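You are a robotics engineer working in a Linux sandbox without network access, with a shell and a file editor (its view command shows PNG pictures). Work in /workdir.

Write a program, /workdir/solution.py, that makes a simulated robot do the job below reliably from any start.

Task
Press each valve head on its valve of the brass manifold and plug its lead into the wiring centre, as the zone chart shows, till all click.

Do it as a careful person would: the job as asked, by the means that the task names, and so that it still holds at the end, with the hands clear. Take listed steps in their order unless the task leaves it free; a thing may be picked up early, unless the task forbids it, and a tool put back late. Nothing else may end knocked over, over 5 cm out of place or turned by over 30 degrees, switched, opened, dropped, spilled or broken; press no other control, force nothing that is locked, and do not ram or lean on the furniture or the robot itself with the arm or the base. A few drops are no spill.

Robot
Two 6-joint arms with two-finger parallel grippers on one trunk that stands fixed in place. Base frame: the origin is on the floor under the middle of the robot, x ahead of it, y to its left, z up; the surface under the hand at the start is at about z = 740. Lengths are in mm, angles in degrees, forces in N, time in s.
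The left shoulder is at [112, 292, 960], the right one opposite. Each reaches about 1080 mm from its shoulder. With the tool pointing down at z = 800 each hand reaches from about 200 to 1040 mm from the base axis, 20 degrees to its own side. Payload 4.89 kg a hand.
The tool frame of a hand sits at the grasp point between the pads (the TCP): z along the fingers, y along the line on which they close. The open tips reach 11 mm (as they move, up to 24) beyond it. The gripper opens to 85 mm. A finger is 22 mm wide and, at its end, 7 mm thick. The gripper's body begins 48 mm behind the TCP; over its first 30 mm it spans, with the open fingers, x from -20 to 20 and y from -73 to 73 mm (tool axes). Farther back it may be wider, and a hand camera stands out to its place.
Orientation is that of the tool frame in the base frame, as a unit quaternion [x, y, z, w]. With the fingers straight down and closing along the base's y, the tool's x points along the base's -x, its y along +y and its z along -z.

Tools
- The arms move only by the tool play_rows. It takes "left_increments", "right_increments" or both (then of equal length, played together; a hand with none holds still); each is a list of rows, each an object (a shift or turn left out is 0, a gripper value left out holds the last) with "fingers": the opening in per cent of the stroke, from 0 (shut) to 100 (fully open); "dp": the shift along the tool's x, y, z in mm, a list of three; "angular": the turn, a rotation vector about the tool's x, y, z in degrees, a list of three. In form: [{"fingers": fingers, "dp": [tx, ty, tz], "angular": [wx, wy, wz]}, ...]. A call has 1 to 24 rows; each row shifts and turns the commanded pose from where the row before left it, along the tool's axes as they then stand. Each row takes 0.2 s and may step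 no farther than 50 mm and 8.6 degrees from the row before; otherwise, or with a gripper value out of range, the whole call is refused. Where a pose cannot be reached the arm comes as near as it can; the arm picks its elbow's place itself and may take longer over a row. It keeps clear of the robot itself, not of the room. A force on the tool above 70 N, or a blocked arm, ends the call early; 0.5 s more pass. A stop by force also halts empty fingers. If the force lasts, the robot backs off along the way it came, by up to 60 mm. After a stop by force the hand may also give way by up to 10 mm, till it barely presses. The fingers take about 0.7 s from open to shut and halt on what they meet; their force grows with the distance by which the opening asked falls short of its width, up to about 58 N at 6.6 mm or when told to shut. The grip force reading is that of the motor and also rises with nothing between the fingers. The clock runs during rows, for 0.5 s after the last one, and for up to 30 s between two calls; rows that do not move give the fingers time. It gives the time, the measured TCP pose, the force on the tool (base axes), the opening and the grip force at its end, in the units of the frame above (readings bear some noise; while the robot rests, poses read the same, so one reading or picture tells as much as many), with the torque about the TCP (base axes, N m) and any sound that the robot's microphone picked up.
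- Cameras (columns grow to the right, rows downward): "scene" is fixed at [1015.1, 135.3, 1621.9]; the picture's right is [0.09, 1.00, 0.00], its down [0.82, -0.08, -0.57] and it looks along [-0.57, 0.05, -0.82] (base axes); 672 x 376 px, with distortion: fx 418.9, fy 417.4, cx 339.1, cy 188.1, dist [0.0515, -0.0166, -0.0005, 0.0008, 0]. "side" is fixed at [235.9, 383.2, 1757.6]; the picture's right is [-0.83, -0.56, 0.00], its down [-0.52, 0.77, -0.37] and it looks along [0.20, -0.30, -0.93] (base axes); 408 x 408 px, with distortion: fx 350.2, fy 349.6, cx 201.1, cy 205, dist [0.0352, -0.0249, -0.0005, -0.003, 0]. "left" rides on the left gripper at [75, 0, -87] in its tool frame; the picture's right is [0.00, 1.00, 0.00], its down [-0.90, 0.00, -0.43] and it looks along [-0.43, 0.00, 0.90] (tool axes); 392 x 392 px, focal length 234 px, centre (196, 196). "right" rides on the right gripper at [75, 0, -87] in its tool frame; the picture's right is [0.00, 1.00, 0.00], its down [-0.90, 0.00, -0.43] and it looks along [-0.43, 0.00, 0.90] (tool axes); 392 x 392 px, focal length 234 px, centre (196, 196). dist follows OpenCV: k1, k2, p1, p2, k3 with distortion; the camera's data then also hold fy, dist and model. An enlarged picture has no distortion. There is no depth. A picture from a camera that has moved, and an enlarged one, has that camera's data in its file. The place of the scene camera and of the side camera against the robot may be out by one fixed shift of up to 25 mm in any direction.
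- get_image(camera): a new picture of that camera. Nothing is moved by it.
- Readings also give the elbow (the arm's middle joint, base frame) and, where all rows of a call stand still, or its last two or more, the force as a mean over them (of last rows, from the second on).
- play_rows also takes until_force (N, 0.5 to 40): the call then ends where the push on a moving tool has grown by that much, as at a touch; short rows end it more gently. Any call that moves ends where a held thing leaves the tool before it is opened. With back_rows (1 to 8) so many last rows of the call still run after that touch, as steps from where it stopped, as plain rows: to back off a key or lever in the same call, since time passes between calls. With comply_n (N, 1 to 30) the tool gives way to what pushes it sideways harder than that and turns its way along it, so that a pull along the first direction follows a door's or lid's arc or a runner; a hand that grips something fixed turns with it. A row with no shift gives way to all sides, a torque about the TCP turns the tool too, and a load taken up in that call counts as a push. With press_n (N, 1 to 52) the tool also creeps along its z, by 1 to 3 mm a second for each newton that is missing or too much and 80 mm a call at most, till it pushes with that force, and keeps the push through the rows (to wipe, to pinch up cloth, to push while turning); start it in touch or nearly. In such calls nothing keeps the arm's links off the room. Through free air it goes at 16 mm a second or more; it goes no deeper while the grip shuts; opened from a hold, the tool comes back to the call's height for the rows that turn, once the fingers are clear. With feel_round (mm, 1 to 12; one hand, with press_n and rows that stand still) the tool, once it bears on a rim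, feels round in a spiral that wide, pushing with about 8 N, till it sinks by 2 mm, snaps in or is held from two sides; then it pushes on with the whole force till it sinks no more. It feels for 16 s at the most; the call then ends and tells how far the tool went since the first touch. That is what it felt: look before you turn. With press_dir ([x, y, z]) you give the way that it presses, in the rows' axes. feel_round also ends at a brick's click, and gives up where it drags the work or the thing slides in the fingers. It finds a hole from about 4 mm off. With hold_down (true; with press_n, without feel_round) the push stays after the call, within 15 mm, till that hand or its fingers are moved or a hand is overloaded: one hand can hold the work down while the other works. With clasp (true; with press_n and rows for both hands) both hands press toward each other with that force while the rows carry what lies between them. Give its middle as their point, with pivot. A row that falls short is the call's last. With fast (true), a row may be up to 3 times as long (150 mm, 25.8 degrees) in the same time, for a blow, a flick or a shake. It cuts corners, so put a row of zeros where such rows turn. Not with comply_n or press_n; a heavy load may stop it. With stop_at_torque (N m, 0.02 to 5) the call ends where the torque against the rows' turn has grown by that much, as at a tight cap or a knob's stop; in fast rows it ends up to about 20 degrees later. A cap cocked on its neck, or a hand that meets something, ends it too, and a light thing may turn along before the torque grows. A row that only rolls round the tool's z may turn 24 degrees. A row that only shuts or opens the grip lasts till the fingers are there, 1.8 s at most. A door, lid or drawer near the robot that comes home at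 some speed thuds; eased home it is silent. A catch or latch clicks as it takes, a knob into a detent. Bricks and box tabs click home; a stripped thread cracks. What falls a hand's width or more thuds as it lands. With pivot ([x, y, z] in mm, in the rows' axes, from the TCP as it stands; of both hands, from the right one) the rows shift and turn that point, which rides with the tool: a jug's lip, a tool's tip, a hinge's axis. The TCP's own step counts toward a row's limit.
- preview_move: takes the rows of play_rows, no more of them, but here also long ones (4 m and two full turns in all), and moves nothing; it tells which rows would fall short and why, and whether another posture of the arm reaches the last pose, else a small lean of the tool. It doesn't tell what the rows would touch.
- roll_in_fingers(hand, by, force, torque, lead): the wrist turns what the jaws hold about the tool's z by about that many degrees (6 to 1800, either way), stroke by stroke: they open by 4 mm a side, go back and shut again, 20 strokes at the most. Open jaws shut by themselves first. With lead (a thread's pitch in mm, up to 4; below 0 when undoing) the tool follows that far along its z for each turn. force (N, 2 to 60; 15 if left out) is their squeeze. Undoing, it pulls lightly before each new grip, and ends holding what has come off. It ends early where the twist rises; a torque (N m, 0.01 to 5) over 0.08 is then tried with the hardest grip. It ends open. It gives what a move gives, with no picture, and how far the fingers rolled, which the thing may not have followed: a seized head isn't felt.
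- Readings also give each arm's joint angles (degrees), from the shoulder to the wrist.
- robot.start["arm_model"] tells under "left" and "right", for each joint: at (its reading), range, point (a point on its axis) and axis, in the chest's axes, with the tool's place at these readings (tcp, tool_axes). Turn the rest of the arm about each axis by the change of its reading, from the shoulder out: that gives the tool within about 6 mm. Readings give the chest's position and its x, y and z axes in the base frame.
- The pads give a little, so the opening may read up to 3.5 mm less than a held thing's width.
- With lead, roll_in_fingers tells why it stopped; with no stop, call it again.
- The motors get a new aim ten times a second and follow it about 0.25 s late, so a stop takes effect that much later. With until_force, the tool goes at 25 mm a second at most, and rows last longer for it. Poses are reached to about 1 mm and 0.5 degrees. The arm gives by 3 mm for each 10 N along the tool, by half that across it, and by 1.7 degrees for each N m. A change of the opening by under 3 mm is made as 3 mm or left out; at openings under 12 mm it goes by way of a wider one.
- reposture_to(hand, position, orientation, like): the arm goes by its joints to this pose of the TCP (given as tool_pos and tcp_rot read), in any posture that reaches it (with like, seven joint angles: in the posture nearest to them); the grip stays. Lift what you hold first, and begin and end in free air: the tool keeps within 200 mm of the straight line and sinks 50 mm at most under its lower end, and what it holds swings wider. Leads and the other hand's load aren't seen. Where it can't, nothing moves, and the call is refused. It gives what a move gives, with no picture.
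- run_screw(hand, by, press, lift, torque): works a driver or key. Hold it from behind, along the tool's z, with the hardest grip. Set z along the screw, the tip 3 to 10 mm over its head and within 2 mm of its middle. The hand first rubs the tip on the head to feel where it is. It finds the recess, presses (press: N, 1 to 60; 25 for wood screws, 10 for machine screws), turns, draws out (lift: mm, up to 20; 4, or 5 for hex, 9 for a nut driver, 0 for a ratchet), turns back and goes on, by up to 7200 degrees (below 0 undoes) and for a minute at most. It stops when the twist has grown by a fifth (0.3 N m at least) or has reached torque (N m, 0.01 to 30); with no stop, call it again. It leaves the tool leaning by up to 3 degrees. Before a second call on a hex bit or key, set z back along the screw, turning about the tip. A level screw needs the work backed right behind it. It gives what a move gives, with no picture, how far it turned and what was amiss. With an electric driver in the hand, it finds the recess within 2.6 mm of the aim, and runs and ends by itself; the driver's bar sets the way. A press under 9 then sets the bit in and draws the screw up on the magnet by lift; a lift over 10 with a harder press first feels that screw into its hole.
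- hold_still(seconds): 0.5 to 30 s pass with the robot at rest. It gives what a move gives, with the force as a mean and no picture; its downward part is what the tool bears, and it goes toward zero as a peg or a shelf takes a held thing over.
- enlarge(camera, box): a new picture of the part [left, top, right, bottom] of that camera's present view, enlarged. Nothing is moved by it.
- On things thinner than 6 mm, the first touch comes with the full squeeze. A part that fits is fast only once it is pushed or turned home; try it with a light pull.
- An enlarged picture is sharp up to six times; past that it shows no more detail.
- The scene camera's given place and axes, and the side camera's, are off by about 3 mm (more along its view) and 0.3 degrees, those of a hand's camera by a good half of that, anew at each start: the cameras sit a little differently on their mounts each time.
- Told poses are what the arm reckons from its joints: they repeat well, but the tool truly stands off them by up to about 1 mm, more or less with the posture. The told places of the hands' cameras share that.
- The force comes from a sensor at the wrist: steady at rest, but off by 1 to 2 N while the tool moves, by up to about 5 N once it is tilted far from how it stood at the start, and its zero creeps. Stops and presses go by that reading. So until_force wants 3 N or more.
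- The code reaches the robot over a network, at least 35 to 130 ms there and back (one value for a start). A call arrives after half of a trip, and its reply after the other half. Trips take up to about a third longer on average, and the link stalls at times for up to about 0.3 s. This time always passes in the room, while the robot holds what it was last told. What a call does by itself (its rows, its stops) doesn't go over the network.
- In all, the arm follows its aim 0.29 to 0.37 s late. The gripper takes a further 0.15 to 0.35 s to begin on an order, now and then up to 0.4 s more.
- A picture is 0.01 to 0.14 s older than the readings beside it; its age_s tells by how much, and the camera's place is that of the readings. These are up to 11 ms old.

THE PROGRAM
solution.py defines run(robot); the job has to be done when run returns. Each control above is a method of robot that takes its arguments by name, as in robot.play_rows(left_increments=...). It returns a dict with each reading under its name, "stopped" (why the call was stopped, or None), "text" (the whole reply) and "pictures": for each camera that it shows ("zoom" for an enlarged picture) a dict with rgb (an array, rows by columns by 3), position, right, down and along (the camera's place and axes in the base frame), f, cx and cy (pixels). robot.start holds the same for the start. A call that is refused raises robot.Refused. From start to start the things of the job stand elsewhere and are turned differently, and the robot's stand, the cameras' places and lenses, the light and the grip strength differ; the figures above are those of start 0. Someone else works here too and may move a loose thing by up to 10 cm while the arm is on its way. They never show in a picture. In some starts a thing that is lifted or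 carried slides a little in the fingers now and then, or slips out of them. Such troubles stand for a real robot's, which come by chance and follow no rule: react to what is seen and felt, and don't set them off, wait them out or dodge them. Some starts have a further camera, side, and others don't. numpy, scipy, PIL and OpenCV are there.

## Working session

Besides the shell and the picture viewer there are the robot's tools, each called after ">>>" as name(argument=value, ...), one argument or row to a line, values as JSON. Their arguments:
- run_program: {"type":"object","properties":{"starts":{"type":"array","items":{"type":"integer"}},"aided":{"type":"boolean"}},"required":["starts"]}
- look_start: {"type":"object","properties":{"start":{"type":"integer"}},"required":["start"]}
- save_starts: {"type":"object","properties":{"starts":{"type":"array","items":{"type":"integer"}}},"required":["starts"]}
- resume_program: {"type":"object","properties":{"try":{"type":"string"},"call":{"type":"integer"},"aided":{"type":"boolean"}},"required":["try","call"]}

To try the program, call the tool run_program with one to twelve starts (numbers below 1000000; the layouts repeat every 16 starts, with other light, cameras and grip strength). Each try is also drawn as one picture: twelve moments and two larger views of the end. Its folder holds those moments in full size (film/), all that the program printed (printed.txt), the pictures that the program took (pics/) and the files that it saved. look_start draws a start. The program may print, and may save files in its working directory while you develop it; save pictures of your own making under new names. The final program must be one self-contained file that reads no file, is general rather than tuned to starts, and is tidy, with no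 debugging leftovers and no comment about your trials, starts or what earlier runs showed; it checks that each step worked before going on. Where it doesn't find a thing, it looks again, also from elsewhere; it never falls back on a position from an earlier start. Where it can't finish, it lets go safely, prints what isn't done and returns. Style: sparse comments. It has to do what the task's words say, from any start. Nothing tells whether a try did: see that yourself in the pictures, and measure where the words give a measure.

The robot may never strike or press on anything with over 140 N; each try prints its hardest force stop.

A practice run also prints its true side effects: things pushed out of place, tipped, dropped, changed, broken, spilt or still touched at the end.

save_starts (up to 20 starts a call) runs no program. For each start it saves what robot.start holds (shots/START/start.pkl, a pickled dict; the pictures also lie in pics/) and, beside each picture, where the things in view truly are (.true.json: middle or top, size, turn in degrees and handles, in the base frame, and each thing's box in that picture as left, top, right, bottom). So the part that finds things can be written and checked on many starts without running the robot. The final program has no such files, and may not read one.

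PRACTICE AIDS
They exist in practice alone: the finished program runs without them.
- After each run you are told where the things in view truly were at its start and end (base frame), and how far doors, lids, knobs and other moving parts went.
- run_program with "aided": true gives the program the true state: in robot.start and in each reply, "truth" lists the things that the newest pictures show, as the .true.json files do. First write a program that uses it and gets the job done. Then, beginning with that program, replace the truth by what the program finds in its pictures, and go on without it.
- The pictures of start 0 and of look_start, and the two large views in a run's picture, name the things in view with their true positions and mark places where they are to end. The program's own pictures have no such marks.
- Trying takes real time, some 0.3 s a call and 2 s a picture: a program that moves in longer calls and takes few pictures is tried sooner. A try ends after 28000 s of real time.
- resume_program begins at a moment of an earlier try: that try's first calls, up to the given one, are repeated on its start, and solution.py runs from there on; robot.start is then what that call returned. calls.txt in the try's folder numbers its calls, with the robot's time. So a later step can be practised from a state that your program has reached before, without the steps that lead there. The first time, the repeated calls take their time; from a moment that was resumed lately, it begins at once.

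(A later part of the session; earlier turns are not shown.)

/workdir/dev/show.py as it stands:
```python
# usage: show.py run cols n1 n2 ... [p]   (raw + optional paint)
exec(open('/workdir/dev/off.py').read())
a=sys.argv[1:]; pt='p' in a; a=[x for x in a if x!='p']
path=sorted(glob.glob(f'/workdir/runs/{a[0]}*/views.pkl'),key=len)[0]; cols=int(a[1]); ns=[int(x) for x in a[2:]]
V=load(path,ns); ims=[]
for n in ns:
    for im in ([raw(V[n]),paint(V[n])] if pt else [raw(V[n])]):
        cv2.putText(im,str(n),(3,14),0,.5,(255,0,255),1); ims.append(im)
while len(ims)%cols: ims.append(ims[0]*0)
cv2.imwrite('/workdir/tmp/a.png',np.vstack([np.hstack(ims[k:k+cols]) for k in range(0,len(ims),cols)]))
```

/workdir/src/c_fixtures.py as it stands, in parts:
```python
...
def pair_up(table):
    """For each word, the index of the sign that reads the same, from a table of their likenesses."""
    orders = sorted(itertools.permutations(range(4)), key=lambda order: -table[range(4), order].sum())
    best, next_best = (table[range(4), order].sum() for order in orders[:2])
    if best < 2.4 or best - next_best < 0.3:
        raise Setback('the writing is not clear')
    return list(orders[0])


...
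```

```bash
cd /workdir; cat src/d_things.py; cat runs/024_start80/log.txt | cut -c1-220 | head -150
```

```text
# ---------------------------------------------------------------- heads, plugs and leads

def stub_shape(step):
    """The sleeve and the first stretch of lead where they leave a head, along the head's x."""
    along_z = (lathe('white', (4, HEAD_RADIUS + 1), (4, HEAD_RADIUS + 9), step, 0.5)
               + lathe('own', (2.2, HEAD_RADIUS + 10), (2.2, HEAD_RADIUS + 17), step))
    R = turn(Y, 90)
    return Shape(step, [(label, points @ R.T + Z * STUB_LEVEL, normals @ R.T, areas)
                        for label, points, normals, areas in along_z])


def cup_shape(step):
    """A head that stands on its cap, of which hardly any colour shows."""
    low, high = -HEAD_LENGTH / 2, HEAD_LENGTH / 2
    return Shape(step, lathe('white', (0, low), (HEAD_RADIUS, low), step),
                 lathe('white', (HEAD_RADIUS, low), (HEAD_RADIUS, high - CAP_LENGTH), step),
                 lathe('not white', (HEAD_RADIUS + 6, high), (HEAD_RADIUS + 14, high), step, 0.6))


def drum(radius, low, high):
    return np.array([radius * heading(angle) + Z * z for angle in range(0, 360, 20) for z in (low, high)])


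class Thing:
    """A head (z toward its cap, x toward its lead) or a plug (z toward its pin) where it was seen.

    With a match of 0 its place is only a guess.
    """

    def __init__(self, kind, colour, p, R, match=1.0):
        self.kind, self.colour, self.p, self.R, self.match = kind, colour, p, R, match

    @property
    def name(self):
        return f'{self.colour} {self.kind}'

    @property
    def axis(self):
        return self.R[:, 2]

    def placed(self, points):
        return self.p + points @ self.R.T

    def hull(self, margin=0.0):
        if self.kind == 'head':
            return self.placed(drum(HEAD_RADIUS + margin, -HEAD_LENGTH / 2 - margin, HEAD_LENGTH / 2 + margin))
        half = np.array([PLUG_WIDTH, PLUG_WIDTH, PLUG_LENGTH]) / 2 + margin
        return self.placed(box_corners(-half, half))

    def stub(self):
        """The stiff start of a head's lead, which stands out farther when it does not rest on the bench."""
        end = HEAD_RADIUS + (22 if self.p[2] > VALVE_SEAT else 12)
        return self.placed(np.mgrid[HEAD_RADIUS:end:2, -4:5:4, -4:5:4].reshape(3, -1).T + Z * STUB_LEVEL)

    def obstacles(self):
        if not self.match:
            return []
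        if self.kind == 'head':
            return [obstacle(self.hull(), self.axis, abs(self.axis[2])), obstacle(self.stub(), self.R[:, 0])]
        half = np.array([PLUG_WIDTH / 2, PLUG_WIDTH / 2, PLUG_LENGTH / 2 + PIN_LENGTH - 2])
        return [obstacle(self.placed(box_corners(-half, half)), self.axis)]

    def claims(self, margin=2.0):
        if not self.match:
            return []
        if self.kind == 'plug':
            return [(self.colour, self.hull(margin))]
        cap = drum(HEAD_RADIUS + margin, HEAD_LENGTH / 2 - CAP_LENGTH - margin, HEAD_LENGTH / 2 + margin)
        return [(self.colour, self.placed(cap)), ('white', self.hull(margin))]


def colour_spots(views, colour, grid, size, claimed, count):
    """The places in a stack of level grids at which the views best agree on a patch of the colour."""
    total, weight = 0.0, 0.3
    flat = grid.reshape(-1, grid.shape[2], 3)
    for view in views:
        free = view.shades[colour] * view.clear * (1 - view.outline([part for c, part in claimed if c == colour]))
        blur = size * view.f / np.linalg.norm(view.place - grid.mean(axis=(0, 1, 2)))
        total = total + np.sqrt(view.sample(cv2.GaussianBlur(free.astype(np.float32), (0, 0), blur), flat))
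        weight = weight + view.sample(view.clear, flat)
    score, points, spots = (total / np.maximum(weight, 2.3)).ravel(), grid.reshape(-1, 3), []
    while len(spots) < count and score.max() > 0.3:
        spots.append(points[np.argmax(score)])
        score[np.linalg.norm((points - spots[-1]) * [1, 1, 0.5], axis=1) < 4 * size] = 0
    return spots


def resting_poses(kind, spot, level):
    """Ways in which a thing with its coloured part near spot can rest on a level surface."""
    lying = [frame(heading(yaw), Z) for yaw in range(0, 360, 15)]
    if kind == 'plug':
        poses, step = [(Z * PLUG_WIDTH / 2, R) for R in lying], 4.0
    else:
        poses, step = [(Z * HEAD_RADIUS - R[:, 2] * (HEAD_LENGTH - CAP_LENGTH) / 2, R) for R in lying], 6.0
        poses += [(Z * HEAD_LENGTH / 2, frame(up, X)) for up in (Z, -Z)]
    about = level_grid(spot, 2 * step, 2 * step, step * 0.99, level).reshape(-1, 1, 3)
    places = about + np.array([p for p, _ in poses])
    return places.reshape(-1, 3), np.tile([R for _, R in poses], (len(about), 1, 1))


def find_exit(views, head, near, claimed):
    """Turns a head's x to where its lead leaves it; gives the share of the views that show the lead there."""
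    turns = head.R @ Rotation.from_rotvec(np.outer(range(0, 360, 5), Z), degrees=True).as_matrix()
    evidence = Evidence(views, stub_shape(1.5), head.colour, near, claimed + head.claims(1))
    head.R = turns[np.argmax(evidence.rate(np.tile(head.p, (len(turns), 1)), turns))]
    start = head.placed(box_corners((HEAD_RADIUS + 11, -1, STUB_LEVEL - 1), (HEAD_RADIUS + 13, 1, STUB_LEVEL + 2)))
    return np.mean([view.sample(view.shades[head.colour], start[None]).max() for view in views])


def find_thing(views, kind, colour, middle, half, claimed, near=None):
    """Searches the bench about middle for a head or plug by its colour; None if it is not there."""
    size, lever = (7.0, 26.0) if kind == 'head' else (4.0, 16.0)
    grid = np.array([level_grid(middle, *half, 5.0, z) for z in TABLE + np.array([8, 22, 36, 50, 70, 90, 112, 135])])
    coarse, fine = (Evidence(views, shape, colour, near, claimed) for shape in SHAPES[kind])
    fits = []
    for spot in colour_spots(views, colour, grid, size, claimed, 4):
        for level in {TABLE, BOARD_TOP, max(BOARD_TOP, spot[2] - size * 2.5), max(TABLE, spot[2] - size * 6)}:
            places, turns = resting_poses(kind, spot, level)
            best = np.argmax(coarse.rate(places, turns))
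            fits.append(coarse.climb(places[best], turns[best], [X, Y], [Z / lever], 2, 1))
    if not fits:
        return None
    p, R, _ = max(fits, key=lambda fit: fit[2])
    p, R, resting = fine.climb(p, R, [X, Y], [Z / lever], 1, 0.1)
    spins = R.T[:2] / lever if kind == 'head' else R.T / lever
    p_free, R_free, free = fine.climb(*coarse.climb(p, R, np.eye(3), spins, 2, 1)[:2], np.eye(3), spins, 1, 0.1)
    apart = np.linalg.norm(p_free - p) > 2.5 or R[:, 2] @ R_free[:, 2] < 0.997 or angle_between(R, R_free) > 15
    if p[2] > TABLE + 30 or (apart and free > resting * (1.06 if near is None else 1.015)):
        p, R = p_free, R_free
    thing = Thing(kind, colour, p, R, min(fine.match(p, R), fine.match(p, R, ['own'])))
    if thing.match < 0.25:
        return None
    if kind == 'head':
        find_exit(views, thing, near, claimed)
    return thing


def find_upturned(views, kind, colour, middle, half, claimed, near=None):
    """Searches for a head that stands on its cap, by its white body and the colour of its lead."""
    coarse, fine = (Evidence(views, cup_shape(step), colour, near, claimed) for step in (7.0, 2.5))
    places, R = level_grid(middle, *half, 7.0, TABLE + HEAD_LENGTH / 2).reshape(-1, 3), frame(-Z, X)
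    scores = coarse.rate(places, np.broadcast_to(R, (len(places), 3, 3)))
    for _ in range(3):
        p = fine.climb(places[np.argmax(scores)], R, [X, Y], [], 2, 0.1)[0]
        head = Thing(kind, colour, p, R, fine.match(p, R))
        if head.match > 0.55 and find_exit(views, head, near, claimed) > 0.2:
            return head
        scores[np.linalg.norm(places - p, axis=1) < 35] = -np.inf
    return None


def leads_about(views, middle, half, claimed):
    """By colour, the places near middle at which the views agree on a lead."""
    grid = np.concatenate([level_grid(middle, half, half, 2.0, z) for z in np.arange(TABLE + 2, middle[2] + 70, 2.0)])
    hidden = [view.sample(np.maximum(1 - view.clear, view.outline([part for _, part in claimed])), grid, 1.0) > 0.5
              for view in views]
    found = {}
    for colour in COLOURS:
        own = [part for c, part in claimed if c == colour]
        shown = np.array([view.sample(view.shades[colour] * view.clear * (1 - view.outline(own)), grid) > 0.5 for view in views])
        found[colour] = grid[(shown | hidden).all(axis=0) & (shown.sum(axis=0) >= 2)]
    return found


def along_lead(points, start):
    """How far each point of a lead lies along it from start; gaps count the more, the wider they are."""
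    tree = cKDTree(points)
    gaps = tree.sparse_distance_matrix(tree, 30).tocsr()
    gaps.data *= np.maximum(gaps.data / 8, 1)
    distance, first = tree.query(start)
    return distance + dijkstra(gaps, indices=first)


def leads_from_above(views, middle, claimed):
    """By colour, the places on the bench that leads lie on or pass over."""
    grid, found = level_grid(middle, 200, 520, 3.0, TABLE + 3), {}
    steep = [np.linalg.norm((grid - view.place)[..., :2], axis=-1) < 270 for view in views]
    for colour in COLOURS:
        own = [part for c, part in claimed if c == colour]
        shown = [view.sample(view.shades[colour] * view.clear * (1 - view.outline(own)), grid) > 0.4 for view in views]
        found[colour] = grid[np.any(np.logical_and(shown, steep), axis=0)]
    return found


def cover(views, thing):
    """The share of a thing that other colours' leads hide from the steepest view."""
    view = min(views, key=lambda view: np.linalg.norm((view.place - thing.p)[:2]))
    inside = view.outline([thing.hull(-1)])
    return float((inside * sum(view.shades[c] for c in COLOURS if c != thing.colour)).sum() / max(inside.sum(), 1))
__init__ @84 v26 (array([624.9, 249.7, 740. ]), array([ 599.9, -100.4,  740. ]), array([863.5, 196.9, 879. ]), np.float64(288.80000000000064), np.float64(0.08), np.float64(0.14), np.float64(7.16)) (4.3s)
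survey @97 v30 gh [392 197 761] t90; rh [532  -9 761] t90; bh [409 108 761] t90; yh [315 100 761] t90; gp [349 294 748] t90 m0.53; rp [488   6 748] t90; bp [374  19 748] t90; yp [518 165 748] t90 (4.5s)
======== @97 v30 head yellow
find @107 v33 yellow head [315.6 100.3 761.3] tilt 90 ax -156 ex -66 m 0.94  
run @108 v33 [303.9  95.2 771.6] left stand cost 133 open 61 tilt 20->70 goal [468.8 374.6 766. ]
sight_hold @118 v35 d [0.4 0.5 0.6] ang 0.0 c 0.66 w 42.8 | nominal  | seen  
   stop @120 row 12 (left hand): touch [-0.8 -1.5  0. ]
find @132 v38 yellow head [469.7 374.1 766. ] tilt 0 ax 0 ex -35 m 0.94  
run @133 v38 [469.7 374.1 785. ] left fit cost 2 open 61 tilt 0->0 goal [625.  156.7 856. ]
way @139 v39 z 1010 for 240 
sight_hold @144 v40 d [-2.2 -0.8 -2.8] ang -36.6 c 0.71 w 42.3 | nominal  | seen  
   stop @145 row 5 (left hand): touch [-0.2  0.3  4.2]
   stop @149 row 5 (left hand): touch [ 0.7 -0.5 -0.1]
SETBACK @152 v40 the yellow head is held back
survey @165 v44 gh [390 198 761] t90; rh [532  -9 761] t90; bh [401 112 761] t90; yh [492 371 766] t0; gp [349 294 748] t90 m0.50; rp [488   5 748] t90; bp [374  18 748] t90; yp [518 165 748] t90 (4.0s)
======== @165 v44 head red
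find @175 v47 red head [532.   -9.1 761.3] tilt 90 ax 70 ex 160 m 0.88  
run @176 v47 [530.8  -8.7 766.1] left lay cost 217 open 70 tilt 15->0 goal [528.8 -85.4 761.3]
sight_hold @186 v49 d [ 0.2  0.  -0.2] ang -0.0 c 0.72 w 52.1 | nominal  | seen  
   stop @188 row 12 (left hand): touch [ 0.1 -0.1  0. ]
find @200 v52 red head [531.2 -84.6 761.3] tilt 90 ax 54 ex 144 m 0.89  
run @201 v52 [529.  -87.7 771.6] left lay cost 234 open 61 tilt 20->20 goal [518.8 -95.4 761.3]
sight_hold @212 v54 d [-0.  -0.   0.6] ang -0.6 c 0.69 w 42.0 | nominal  | seen  
   stop @214 row 12 (left hand): touch [-0.9  1.4  1. ]
find @226 v57 red head [ 509.1 -101.4  761.3] tilt 90 ax 75 ex 165 m 0.91  
run @227 v57 [513.7 -84.2 771.6] left stand cost 183 open 52 tilt 20->70 goal [508.8 -95.4 766. ]
sight_hold @237 v59 d [-0.  -0.1  0.2] ang -1.0 c 0.77 w 42.0 | nominal  | seen  
   stop @239 row 11 (left hand): touch [-0.8  2.9  0.8]
find @251 v62 red head [509.2 -98.2 769.4] tilt 6 ax 2 ex 144 m 0.93  
run @252 v62 [511.  -98.2 788.3] left fit cost 2 open 61 tilt 6->0 goal [624.8 280.7 856. ]
way @258 v63 z 1010 for 240 
sight_hold @263 v64 d [-0.3 -0.3 -1.1] ang 1.0 c 0.71 w 42.0 | nominal  | seen  
   heard @279 snap [-5.5  3.4 32. ]
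press @279 v64 True off [0.3 0.4 1.5] F [-5.5  3.4 32. ] 
survey @296 v68 gh [389 197 761] t90; bh [401 112 761] t90; yh [492 371 766] t0; gp [349 294 748] t90 m0.50; rp [516  12 748] t90; bp [374  18 748] t90; yp [518 165 750] t94 (3.2s)
======== @296 v68 head yellow
find @309 v74 yellow head [491.8 370.8 766. ] tilt 0 ax 0 ex -20 m 0.92  
run @310 v74 [491.8 370.8 785. ] left fit cost 38 open 61 tilt 0->0 goal [625.  156.7 856. ]
way @315 v75 z 920 for 150 
sight_hold @320 v76 d [ 0.  -0.  -1.6] ang 0.1 c 0.70 w 42.0 | nominal  | seen  
   heard @332 snap [-5.   2.2 18.6]
press @332 v76 True off [-0.1  0.3  2.6] F [-5.   2.2 18.6] 
survey @350 v80 gh [389 197 761] t90; bh [401 112 761] t90; gp [349 294 748] t90 m0.52; rp [516  12 748] t90; bp [374  18 748] t90; yp [518 166 750] t92 (2.5s)
======== @350 v80 head blue
find @360 v83 blue head [401.  111.5 761.3] tilt 90 ax 68 ex 158 m 0.80  
run @361 v83 [405.7 123.4 771.6] left stand cost 127 open 61 tilt 20->70 goal [438.8  94.6 766. ]
sight_hold @372 v85 d [-0.  -0.   0.8] ang -0.5 c 0.73 w 42.8 | nominal  | seen  
   stop @374 row 12 (left hand): touch [-1.2  3.6  0.1]
find @386 v88 blue head [440.9  94.6 766. ] tilt 0 ax 0 ex 163 m 0.91  
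run @387 v88 [440.9  94.6 785. ] left fit cost 2 open 61 tilt 0->0 goal [624.9 218.7 856. ]
way @394 v89 z 1010 for 240 
sight_hold @399 v90 d [0.  0.  1.5] ang -2.0 c 0.67 w 43.1 | nominal  | seen  
   heard @414 snap [-5.1  2.2 23.7]
press @414 v90 True off [-0.1  0.5 -1.2] F [-5.1  2.2 23.7] 
survey @431 v94 gh [391 198 761] t90 m0.57; gp [349 294 748] t90 m0.53; rp [538   0 748] t90; bp [423  39 748] t90 m0.34; yp [518 167 751] t100 
======== @431 v94 head green
find @441 v97 green head [391.3 198.2 761.3] tilt 90 ax -86 ex 4 m 0.83  
run @442 v97 [392.3 182.2 769.7] left stand cost 208 open 61 tilt 40->50 goal [478.8 374.6 766. ]
sight_hold @451 v99 d [-0.   2.6 -5.2] ang 7.0 c 0.63 w 44.0 | nominal  | seen  
   stop @453 row 12 (left hand): touch [-0.3 -1.3  1.4]
find @465 v102 green head [476.4 374.6 769.8] tilt 9 ax 113 ex -9 m 0.94  
run @466 v102 [475.2 377.4 788.5] left fit cost 106 open 61 tilt 9->0 goal [624.8 342.7 856. ]
way @472 v103 z 1010 for 240 
sight_hold @477 v104 d [-0.4  0.4 -0.7] ang -0.4 c 0.72 w 42.0 | nominal  | seen  
   stop @491 row 1 (left hand): the held thing left the tool [ 0.5 -0.9  1.4]
   heard @491 snap [ 0.5 -0.9  1.4]
press @496 v104 True off [ 0.6 -0.9  0.8] F [-6.1 -4.1 21.1] 
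survey @513 v108 gp [365 298 748] t90 m0.54; rp [483 215 751] t96; bp [440  33 748] t90; yp [534 162 750] t93 
======== @513 v108 plug red
find @523 v111 red plug [483.  215.8 750.1] tilt 101 ax -114 ex -135 m 0.86  
run @524 v111 [482.2 218.4 774.5] left fit cost 38 open 25 tilt 4->12 goal [585.7 -25.4 784.4]
   stop @532 row 8 (left hand): touch [ 1.4  2.4 -0.7]
   stop @535 row 8 (left hand): touch [-0.1 -0.9  1.4]
SETBACK @538 v112 the red plug is held back
survey @553 v116 gp [365 298 748] t90; rp [480 217 748] t90; bp [440  33 748] t90; yp [534 162 751] t95 
======== @553 v116 plug red
find @566 v122 red plug [480.5 216.6 748. ] tilt 90 ax -107 ex 0 m 0.83  
run @567 v122 [483.6 226.4 772.2] left fit cost 52 open 34 tilt 20->20 goal [585.7 -25.4 784.4]
   stop @574 row 8 (left hand): touch [ 4.   7.1 -1. ]
   stop @577 row 8 (left hand): touch [ 0.1 -2.3 -0.1]
SETBACK @580 v123 the red plug is held back
survey @593 v127 gp [365 298 748] t90 m0.55; rp [480 216 748] t90; bp [440  33 748] t90 m0.56; yp [534 162 752] t100 (2.1s)
======== @593 v127 plug red
find @606 v133 red plug [480.3 216.9 748. ] tilt 90 ax -104 ex 0 m 0.82  
run @607 v133 [485.  235.8 768. ] left fit cost 90 open 34 tilt 42->42 goal [585.7 -25.4 784.4]
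   stop @615 row 10 (left hand): touch [2.6 6.3 1.8]
   stop @618 row 8 (left hand): touch [ 0.2 -1.8  0.7]
SETBACK @621 v134 the red plug is held back
survey @635 v138 rh [627 280 858] t11; gp [365 298 748] t90; rp [476 221 748] t90; bp [440  33 748] t90; yp [533 159 751] t102 (2.5s)
======== @635 v138 head red
find @649 v144 red head [624.7 281.8 856.8] tilt 5 ax -67 ex -160 m 0.86  
run @650 v144 [625.3 280.3 875.7] left fit cost 105 open 52 tilt 5->0 goal [624.8 280.7 856. ]
   heard @656 pop [-0.6 -0.3 -1.5]
way @657 v145 z 1100 for 330 
sight_hold @662 v146 d [ 1.1 -0.6 -0.9] ang -3.5 c 0.68 w 43.7 | nominal  | seen  
   heard @679 snap [-7.6  3.2 35.2]
press @679 v146 True off [-0.3  0.3  0.6] F [-7.6  3.2 35.2] 
inspect @689 v148 fitted 4 
survey @702 v152 gp [365 298 748] t90; rp [476 221 748] t90; bp [440  33 748] t90; yp [545 236 758] t26 
======== @702 v152 plug yellow
find @712 v155 yellow plug [544.9 238.2 756.6] tilt 123 ax -132 ex -92 m 0.80  
run @713 v155 [538.1 262.1 776.7] left fit cost 84 open 25 tilt 51->42 goal [585.8 -75.4 784.4]
   stop @721 row 6 (left hand): touch [0.6 2.  0.2]
   stop @725 row 8 (left hand): touch [-0.4 -1.3  0.7]
SETBACK @728 v156 the yellow plug is held back
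survey @741 v160 gp [365 298 748] t90 m0.56; rp [480 224 748] t90; bp [440  33 748] t90 m0.55; yp [525 206 752] t60 (2.1s)
======== @741 v160 plug yellow
find @754 v166 yellow plug [528.6 206.6 748.8] tilt 100 ax 53 ex 72 m 0.83  
run @755 v166 [529.8 210.5 770.2] left lay cost 134 open 25 tilt 11->0 goal [488.8  94.6 748. ]
sight_hold @765 v168 d [-0.3 -0.1 -0.2] ang -7.9 c 0.62 w 16.5 | nominal  | seen  
   stop @767 row 12 (left hand): touch [-0.7 -0.6  0.5]
find @782 v174 yellow plug [491.1  97.4 749.2] tilt 98 ax 9 ex 30 m 0.83  
run @783 v174 [494.   99.  770.9] left lay cost 132 open 34 tilt 9->0 goal [488.8  94.6 748. ]
sight_hold @793 v176 d [-0.5 -0.1 -0.3] ang -3.9 c 0.62 w 16.0 | nominal  | seen  
   stop @795 row 12 (left hand): touch [ 0.  -0.6 -0.1]
find @810 v182 yellow plug [471.2 111.4 753.8] tilt 121 ax 21 ex 22 m 0.78  
run @811 v182 [477.2 113.9 777.4] left fit cost 75 open 25 tilt 19->12 goal [585.8 -75.4 784.4]
   stop @818 row 11 (left hand): the held thing left the tool [ 0.3  0.6 -0.1]
   heard @818 thud [ 0.3  0.6 -0.1]
SETBACK @821 v183 the yellow plug slipped
survey @835 v187 gp [365 299 748] t90 m0.56; rp [479 224 748] t90; bp [440  34 748] t90; yp [579  50 756] t61 
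======== @835 v187 plug red
find @847 v193 red plug [479.4 223.9 748. ] tilt 90 ax -110 ex 0 m 0.83  
run @848 v193 [481.4 229.4 768.6] right lay cost 90 open 34 tilt 12->12 goal [488.8  94.6 748. ]
way @854 v194 z 960 for 190 
   stop @856 row 9 (right hand): touch [ 5.1  4.9 -2.2]
   stop @860 row 8 (right hand): touch [2.  0.5 2.3]
SETBACK @863 v194 the red plug is held back
survey @877 v198 gp [365 298 748] t90 m0.54; rp [478 225 748] t90; bp [440  33 748] t90; yp [580  50 755] t126 (2.0s)
======== @877 v198 plug yellow
find @889 v204 yellow plug [579.5  50.2 757.6] tilt 41 ax 29 ex -122 m 0.67  
run @890 v204 [536.6 137.2 797.9] left tow cost 180 open 18 tilt 0->0 goal [ 437.4 -150.1  785. ]
   stop @893 row 5 (left hand): touch [-1.4 -0.8  2.1]
grip @895 v204 w 2.8 z 795.3 
   stop @896 row 6 (left hand): touch [-0.4  0.4  0.2]
survey @913 v208 gp [365 298 748] t90 m0.52; rp [478 225 748] t90; bp [440  33 748] t90; yp [558  57 752] t92 
======== @913 v208 plug red
find @926 v214 red plug [477.6 225.4 748. ] tilt 90 ax -99 ex 0 m 0.79  
run @927 v214 [477.6 225.4 766.9] left lay cost 124 open 34 tilt 0->0 goal [478.8 104.6 748. ]
   stop @934 row 11 (left hand): touch [ 1.1  1.6 -0.1]
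   stop @937 row 8 (left hand): touch [ 0.6 -0.9  0.6]
SETBACK @940 v215 the red plug is held back
survey @955 v219 gp [365 298 748] t90; rp [476 224 748] t90; bp [440  33 748] t90; yp [558  57 752] t90 
======== @955 v219 plug yellow
find @969 v225 yellow plug [557.2  56.6 752.1] tilt 90 ax -180 ex 91 m 0.86  
run @970 v225 [557.   60.3 781. ] left lay cost 193 open 46 tilt 7->0 goal [518.8 -35.4 748. ]
   stop @977 row 19 (left hand): touch [ 0.  -0.4 -0.2]
   stop @980 row 8 (left hand): touch [ 0.2 -0.4 -0.1]
SETBACK @983 v226 the yellow plug is held back
survey @997 v230 gp [365 298 748] t90 m0.55; rp [477 224 748] t90; bp [441  33 748] t90 m0.55; yp [577  63 754] t90 
```

```bash
cd /workdir; sed -i 's/best - next_best < 0.3/best - next_best < 0.2/' src/c_fixtures.py; python3 dev/show.py 024_start80 4 26 27 40 41 64 65 76 77 90 91 104 105; sed -n 150,260p runs/024_start80/log.txt | cut -c1-170 | grep -v "^find\|stop @" | head -70
```

```text
survey @997 v230 gp [365 298 748] t90 m0.55; rp [477 224 748] t90; bp [441  33 748] t90 m0.55; yp [577  63 754] t90 
======== @997 v230 plug red
run @1011 v236 [474.8 239.5 772.1] left fit cost 118 open 34 tilt 30->30 goal [585.7 -25.4 784.4]
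sight_hold @1022 v238 d [-0.2  0.  -0.4] ang -3.1 c 0.66 w 16.0 | nominal  | seen  
   heard @1035 snap [-12.8   3.3   2.8]
press @1037 v238 True off [ 1.3  0.4 -0.4] F [-20.5   3.7   3.9] 
survey @1055 v242 gp [365 298 748] t90 m0.54; bp [441  33 748] t90 m0.53; yp [589  63 762] t86 m0.43 
======== @1055 v242 plug yellow
run @1070 v248 [529.7 127.9 791.5] left tow cost 205 open 18 tilt 0->0 goal [ 407.5 -164.5  785. ]
grip @1074 v248 w 2.0 z 787.4 
survey @1091 v252 gp [365 298 748] t90 m0.53; bp [440  33 748] t90 m0.54; yp [535  45 748] t90 
======== @1091 v252 plug blue
run @1102 v255 [429.2  43.8 772.1] left fit cost 13 open 34 tilt 30->30 goal [ 586.1 -175.4  784.4]
sight_hold @1112 v257 d [0.1 0.  0.1] ang -2.7 c 0.62 w 16.0 | nominal  | seen  
   heard @1126 snap [-19.8   3.9   0.6]
press @1127 v257 True off [ 0.2 -0.1  0.1] F [-22.4   5.9   0.6] 
survey @1145 v261 gp [365 298 748] t90 m0.55; yp [535  45 748] t90 
======== @1145 v261 plug yellow
run @1160 v267 [539.8  41.3 771.6] left fit cost 198 open 34 tilt 12->12 goal [585.8 -75.4 784.4]
way @1166 v268 z 960 for 190 
SETBACK @1173 v268 the yellow plug is held back
survey @1186 v272 yh [627 156 858] t6 m0.43; gp [365 298 748] t90 m0.54; yp [527  45 748] t90 
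======== @1186 v272 head yellow
SETBACK @1199 v278 the yellow head is not where it was
survey @1212 v282 gp [365 298 748] t90; yp [526  45 748] t90; yh [528 209 748] t0 m0.00 
======== @1212 v282 head yellow
run @1226 v288 [530.1 203.9 784.3] left tow cost 351 open 18 tilt 0->0 goal [439.5 142.8 785. ]
grip @1230 v288 w 2.0 z 781.0 
survey @1248 v292 yh [626 157 859] t5 m0.38; gp [365 298 748] t90; yp [526  51 748] t90 
======== @1248 v292 head yellow
run @1263 v298 [624.8 156.4 875.9] left fit cost 78 open 61 tilt 5->0 goal [625.  156.7 856. ]
   heard @1269 pop [-0.7  0.3 -1.1]
way @1270 v299 z 1010 for 240 
sight_hold @1275 v300 d [-1.   1.7 -0.5] ang 3.1 c 0.66 w 43.1 | nominal  | seen  
   heard @1286 snap [-2.7  0.9  8.4]
press @1290 v300 True off [-0.5  0.5  0.4] F [-6.5  2.  23.8] 
inspect @1311 v304 fitted 6 
survey @1325 v308 gp [365 298 748] t90 
======== @1325 v308 plug green
run @1336 v311 [376.1 309.1 772.1] left fit cost 27 open 34 tilt 30->30 goal [ 585.9 -125.4  784.4]
sight_hold @1347 v313 d [ 0.2 -0.   0.4] ang 0.9 c 0.61 w 16.0 | nominal  | seen  
   heard @1359 snap [-13.2   2.6   1.7]
press @1361 v313 True off [ 0.2  0.4 -0.2] F [-21.7   4.5   2.5] 
survey @1378 v317 yp [547  90 753] t60 m0.54 
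======== @1378 v317 plug yellow
run @1392 v323 [531.6 163.6 786.8] left tow cost 282 open 18 tilt 0->0 goal [343.3 283.4 785. ]
grip @1397 v323 w 0.0 z 785.6 
survey @1414 v327 yp [548  92 755] t97 m0.49 
======== @1414 v327 plug yellow
run @1428 v333 [542.8  92.5 787.3] left fit cost 237 open 34 tilt 4->42 goal [585.8 -75.4 784.4]
grip @1433 v334 w 0.0 z 787.3 
SETBACK @1436 v334 the fingers did not close cleanly on the yellow plug
survey @1449 v338  
survey @1462 v342  
survey @1475 v346  
survey @1488 v350  
survey @1501 v354  
survey @1514 v358  
survey @1527 v362  
survey @1540 v366  
survey @1553 v370  
survey @1567 v374  
survey @1581 v378 yp [546 135 765] t91 m0.28 
======== @1581 v378 plug yellow
run @1595 v384 [532.7 161.1 788.3] left tow cost 374 open 18 tilt 0->0 goal [336.6 339.7 785. ]
grip @1600 v384 w 0.0 z 790.1 
survey @1617 v388  
survey @1631 v392  
survey @1645 v396  
survey @1660 v400  
```

View /workdir/tmp/a.png

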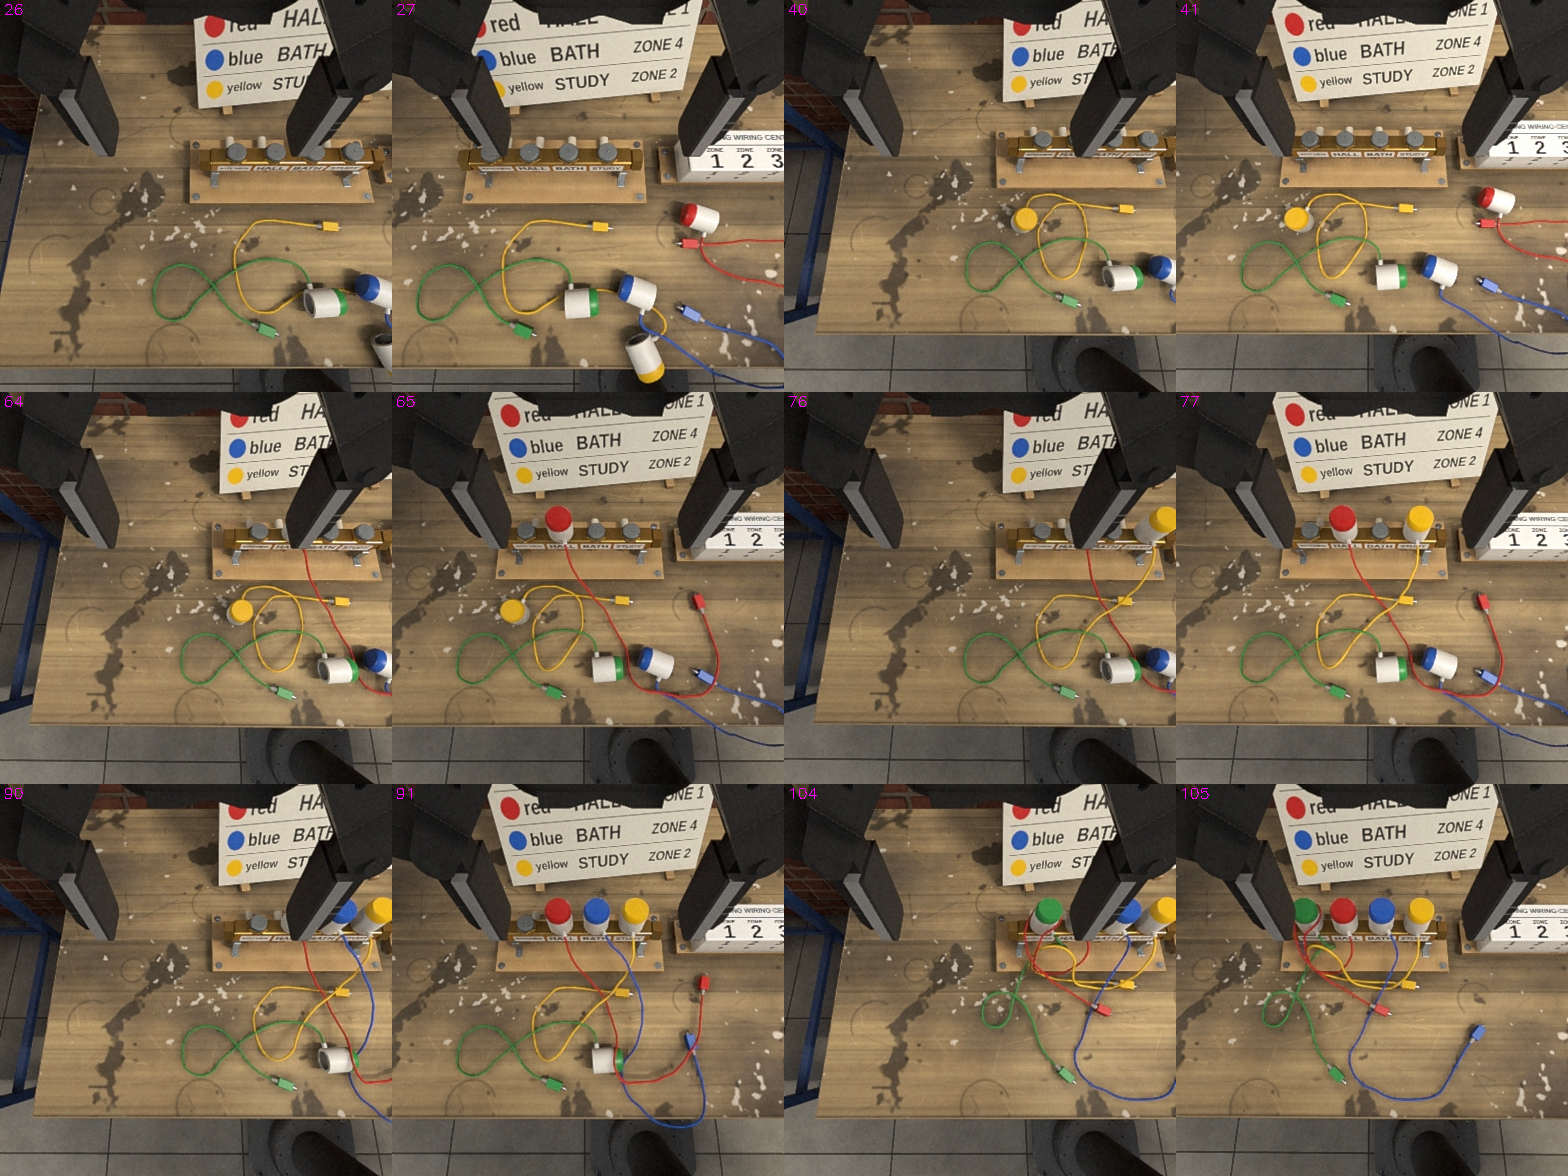

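```bash
cd /workdir; python3 dev/show.py 024_start80 4 99 102 103 112 113 135 149 184 239 258 314 335
```

```text
(no output)
```

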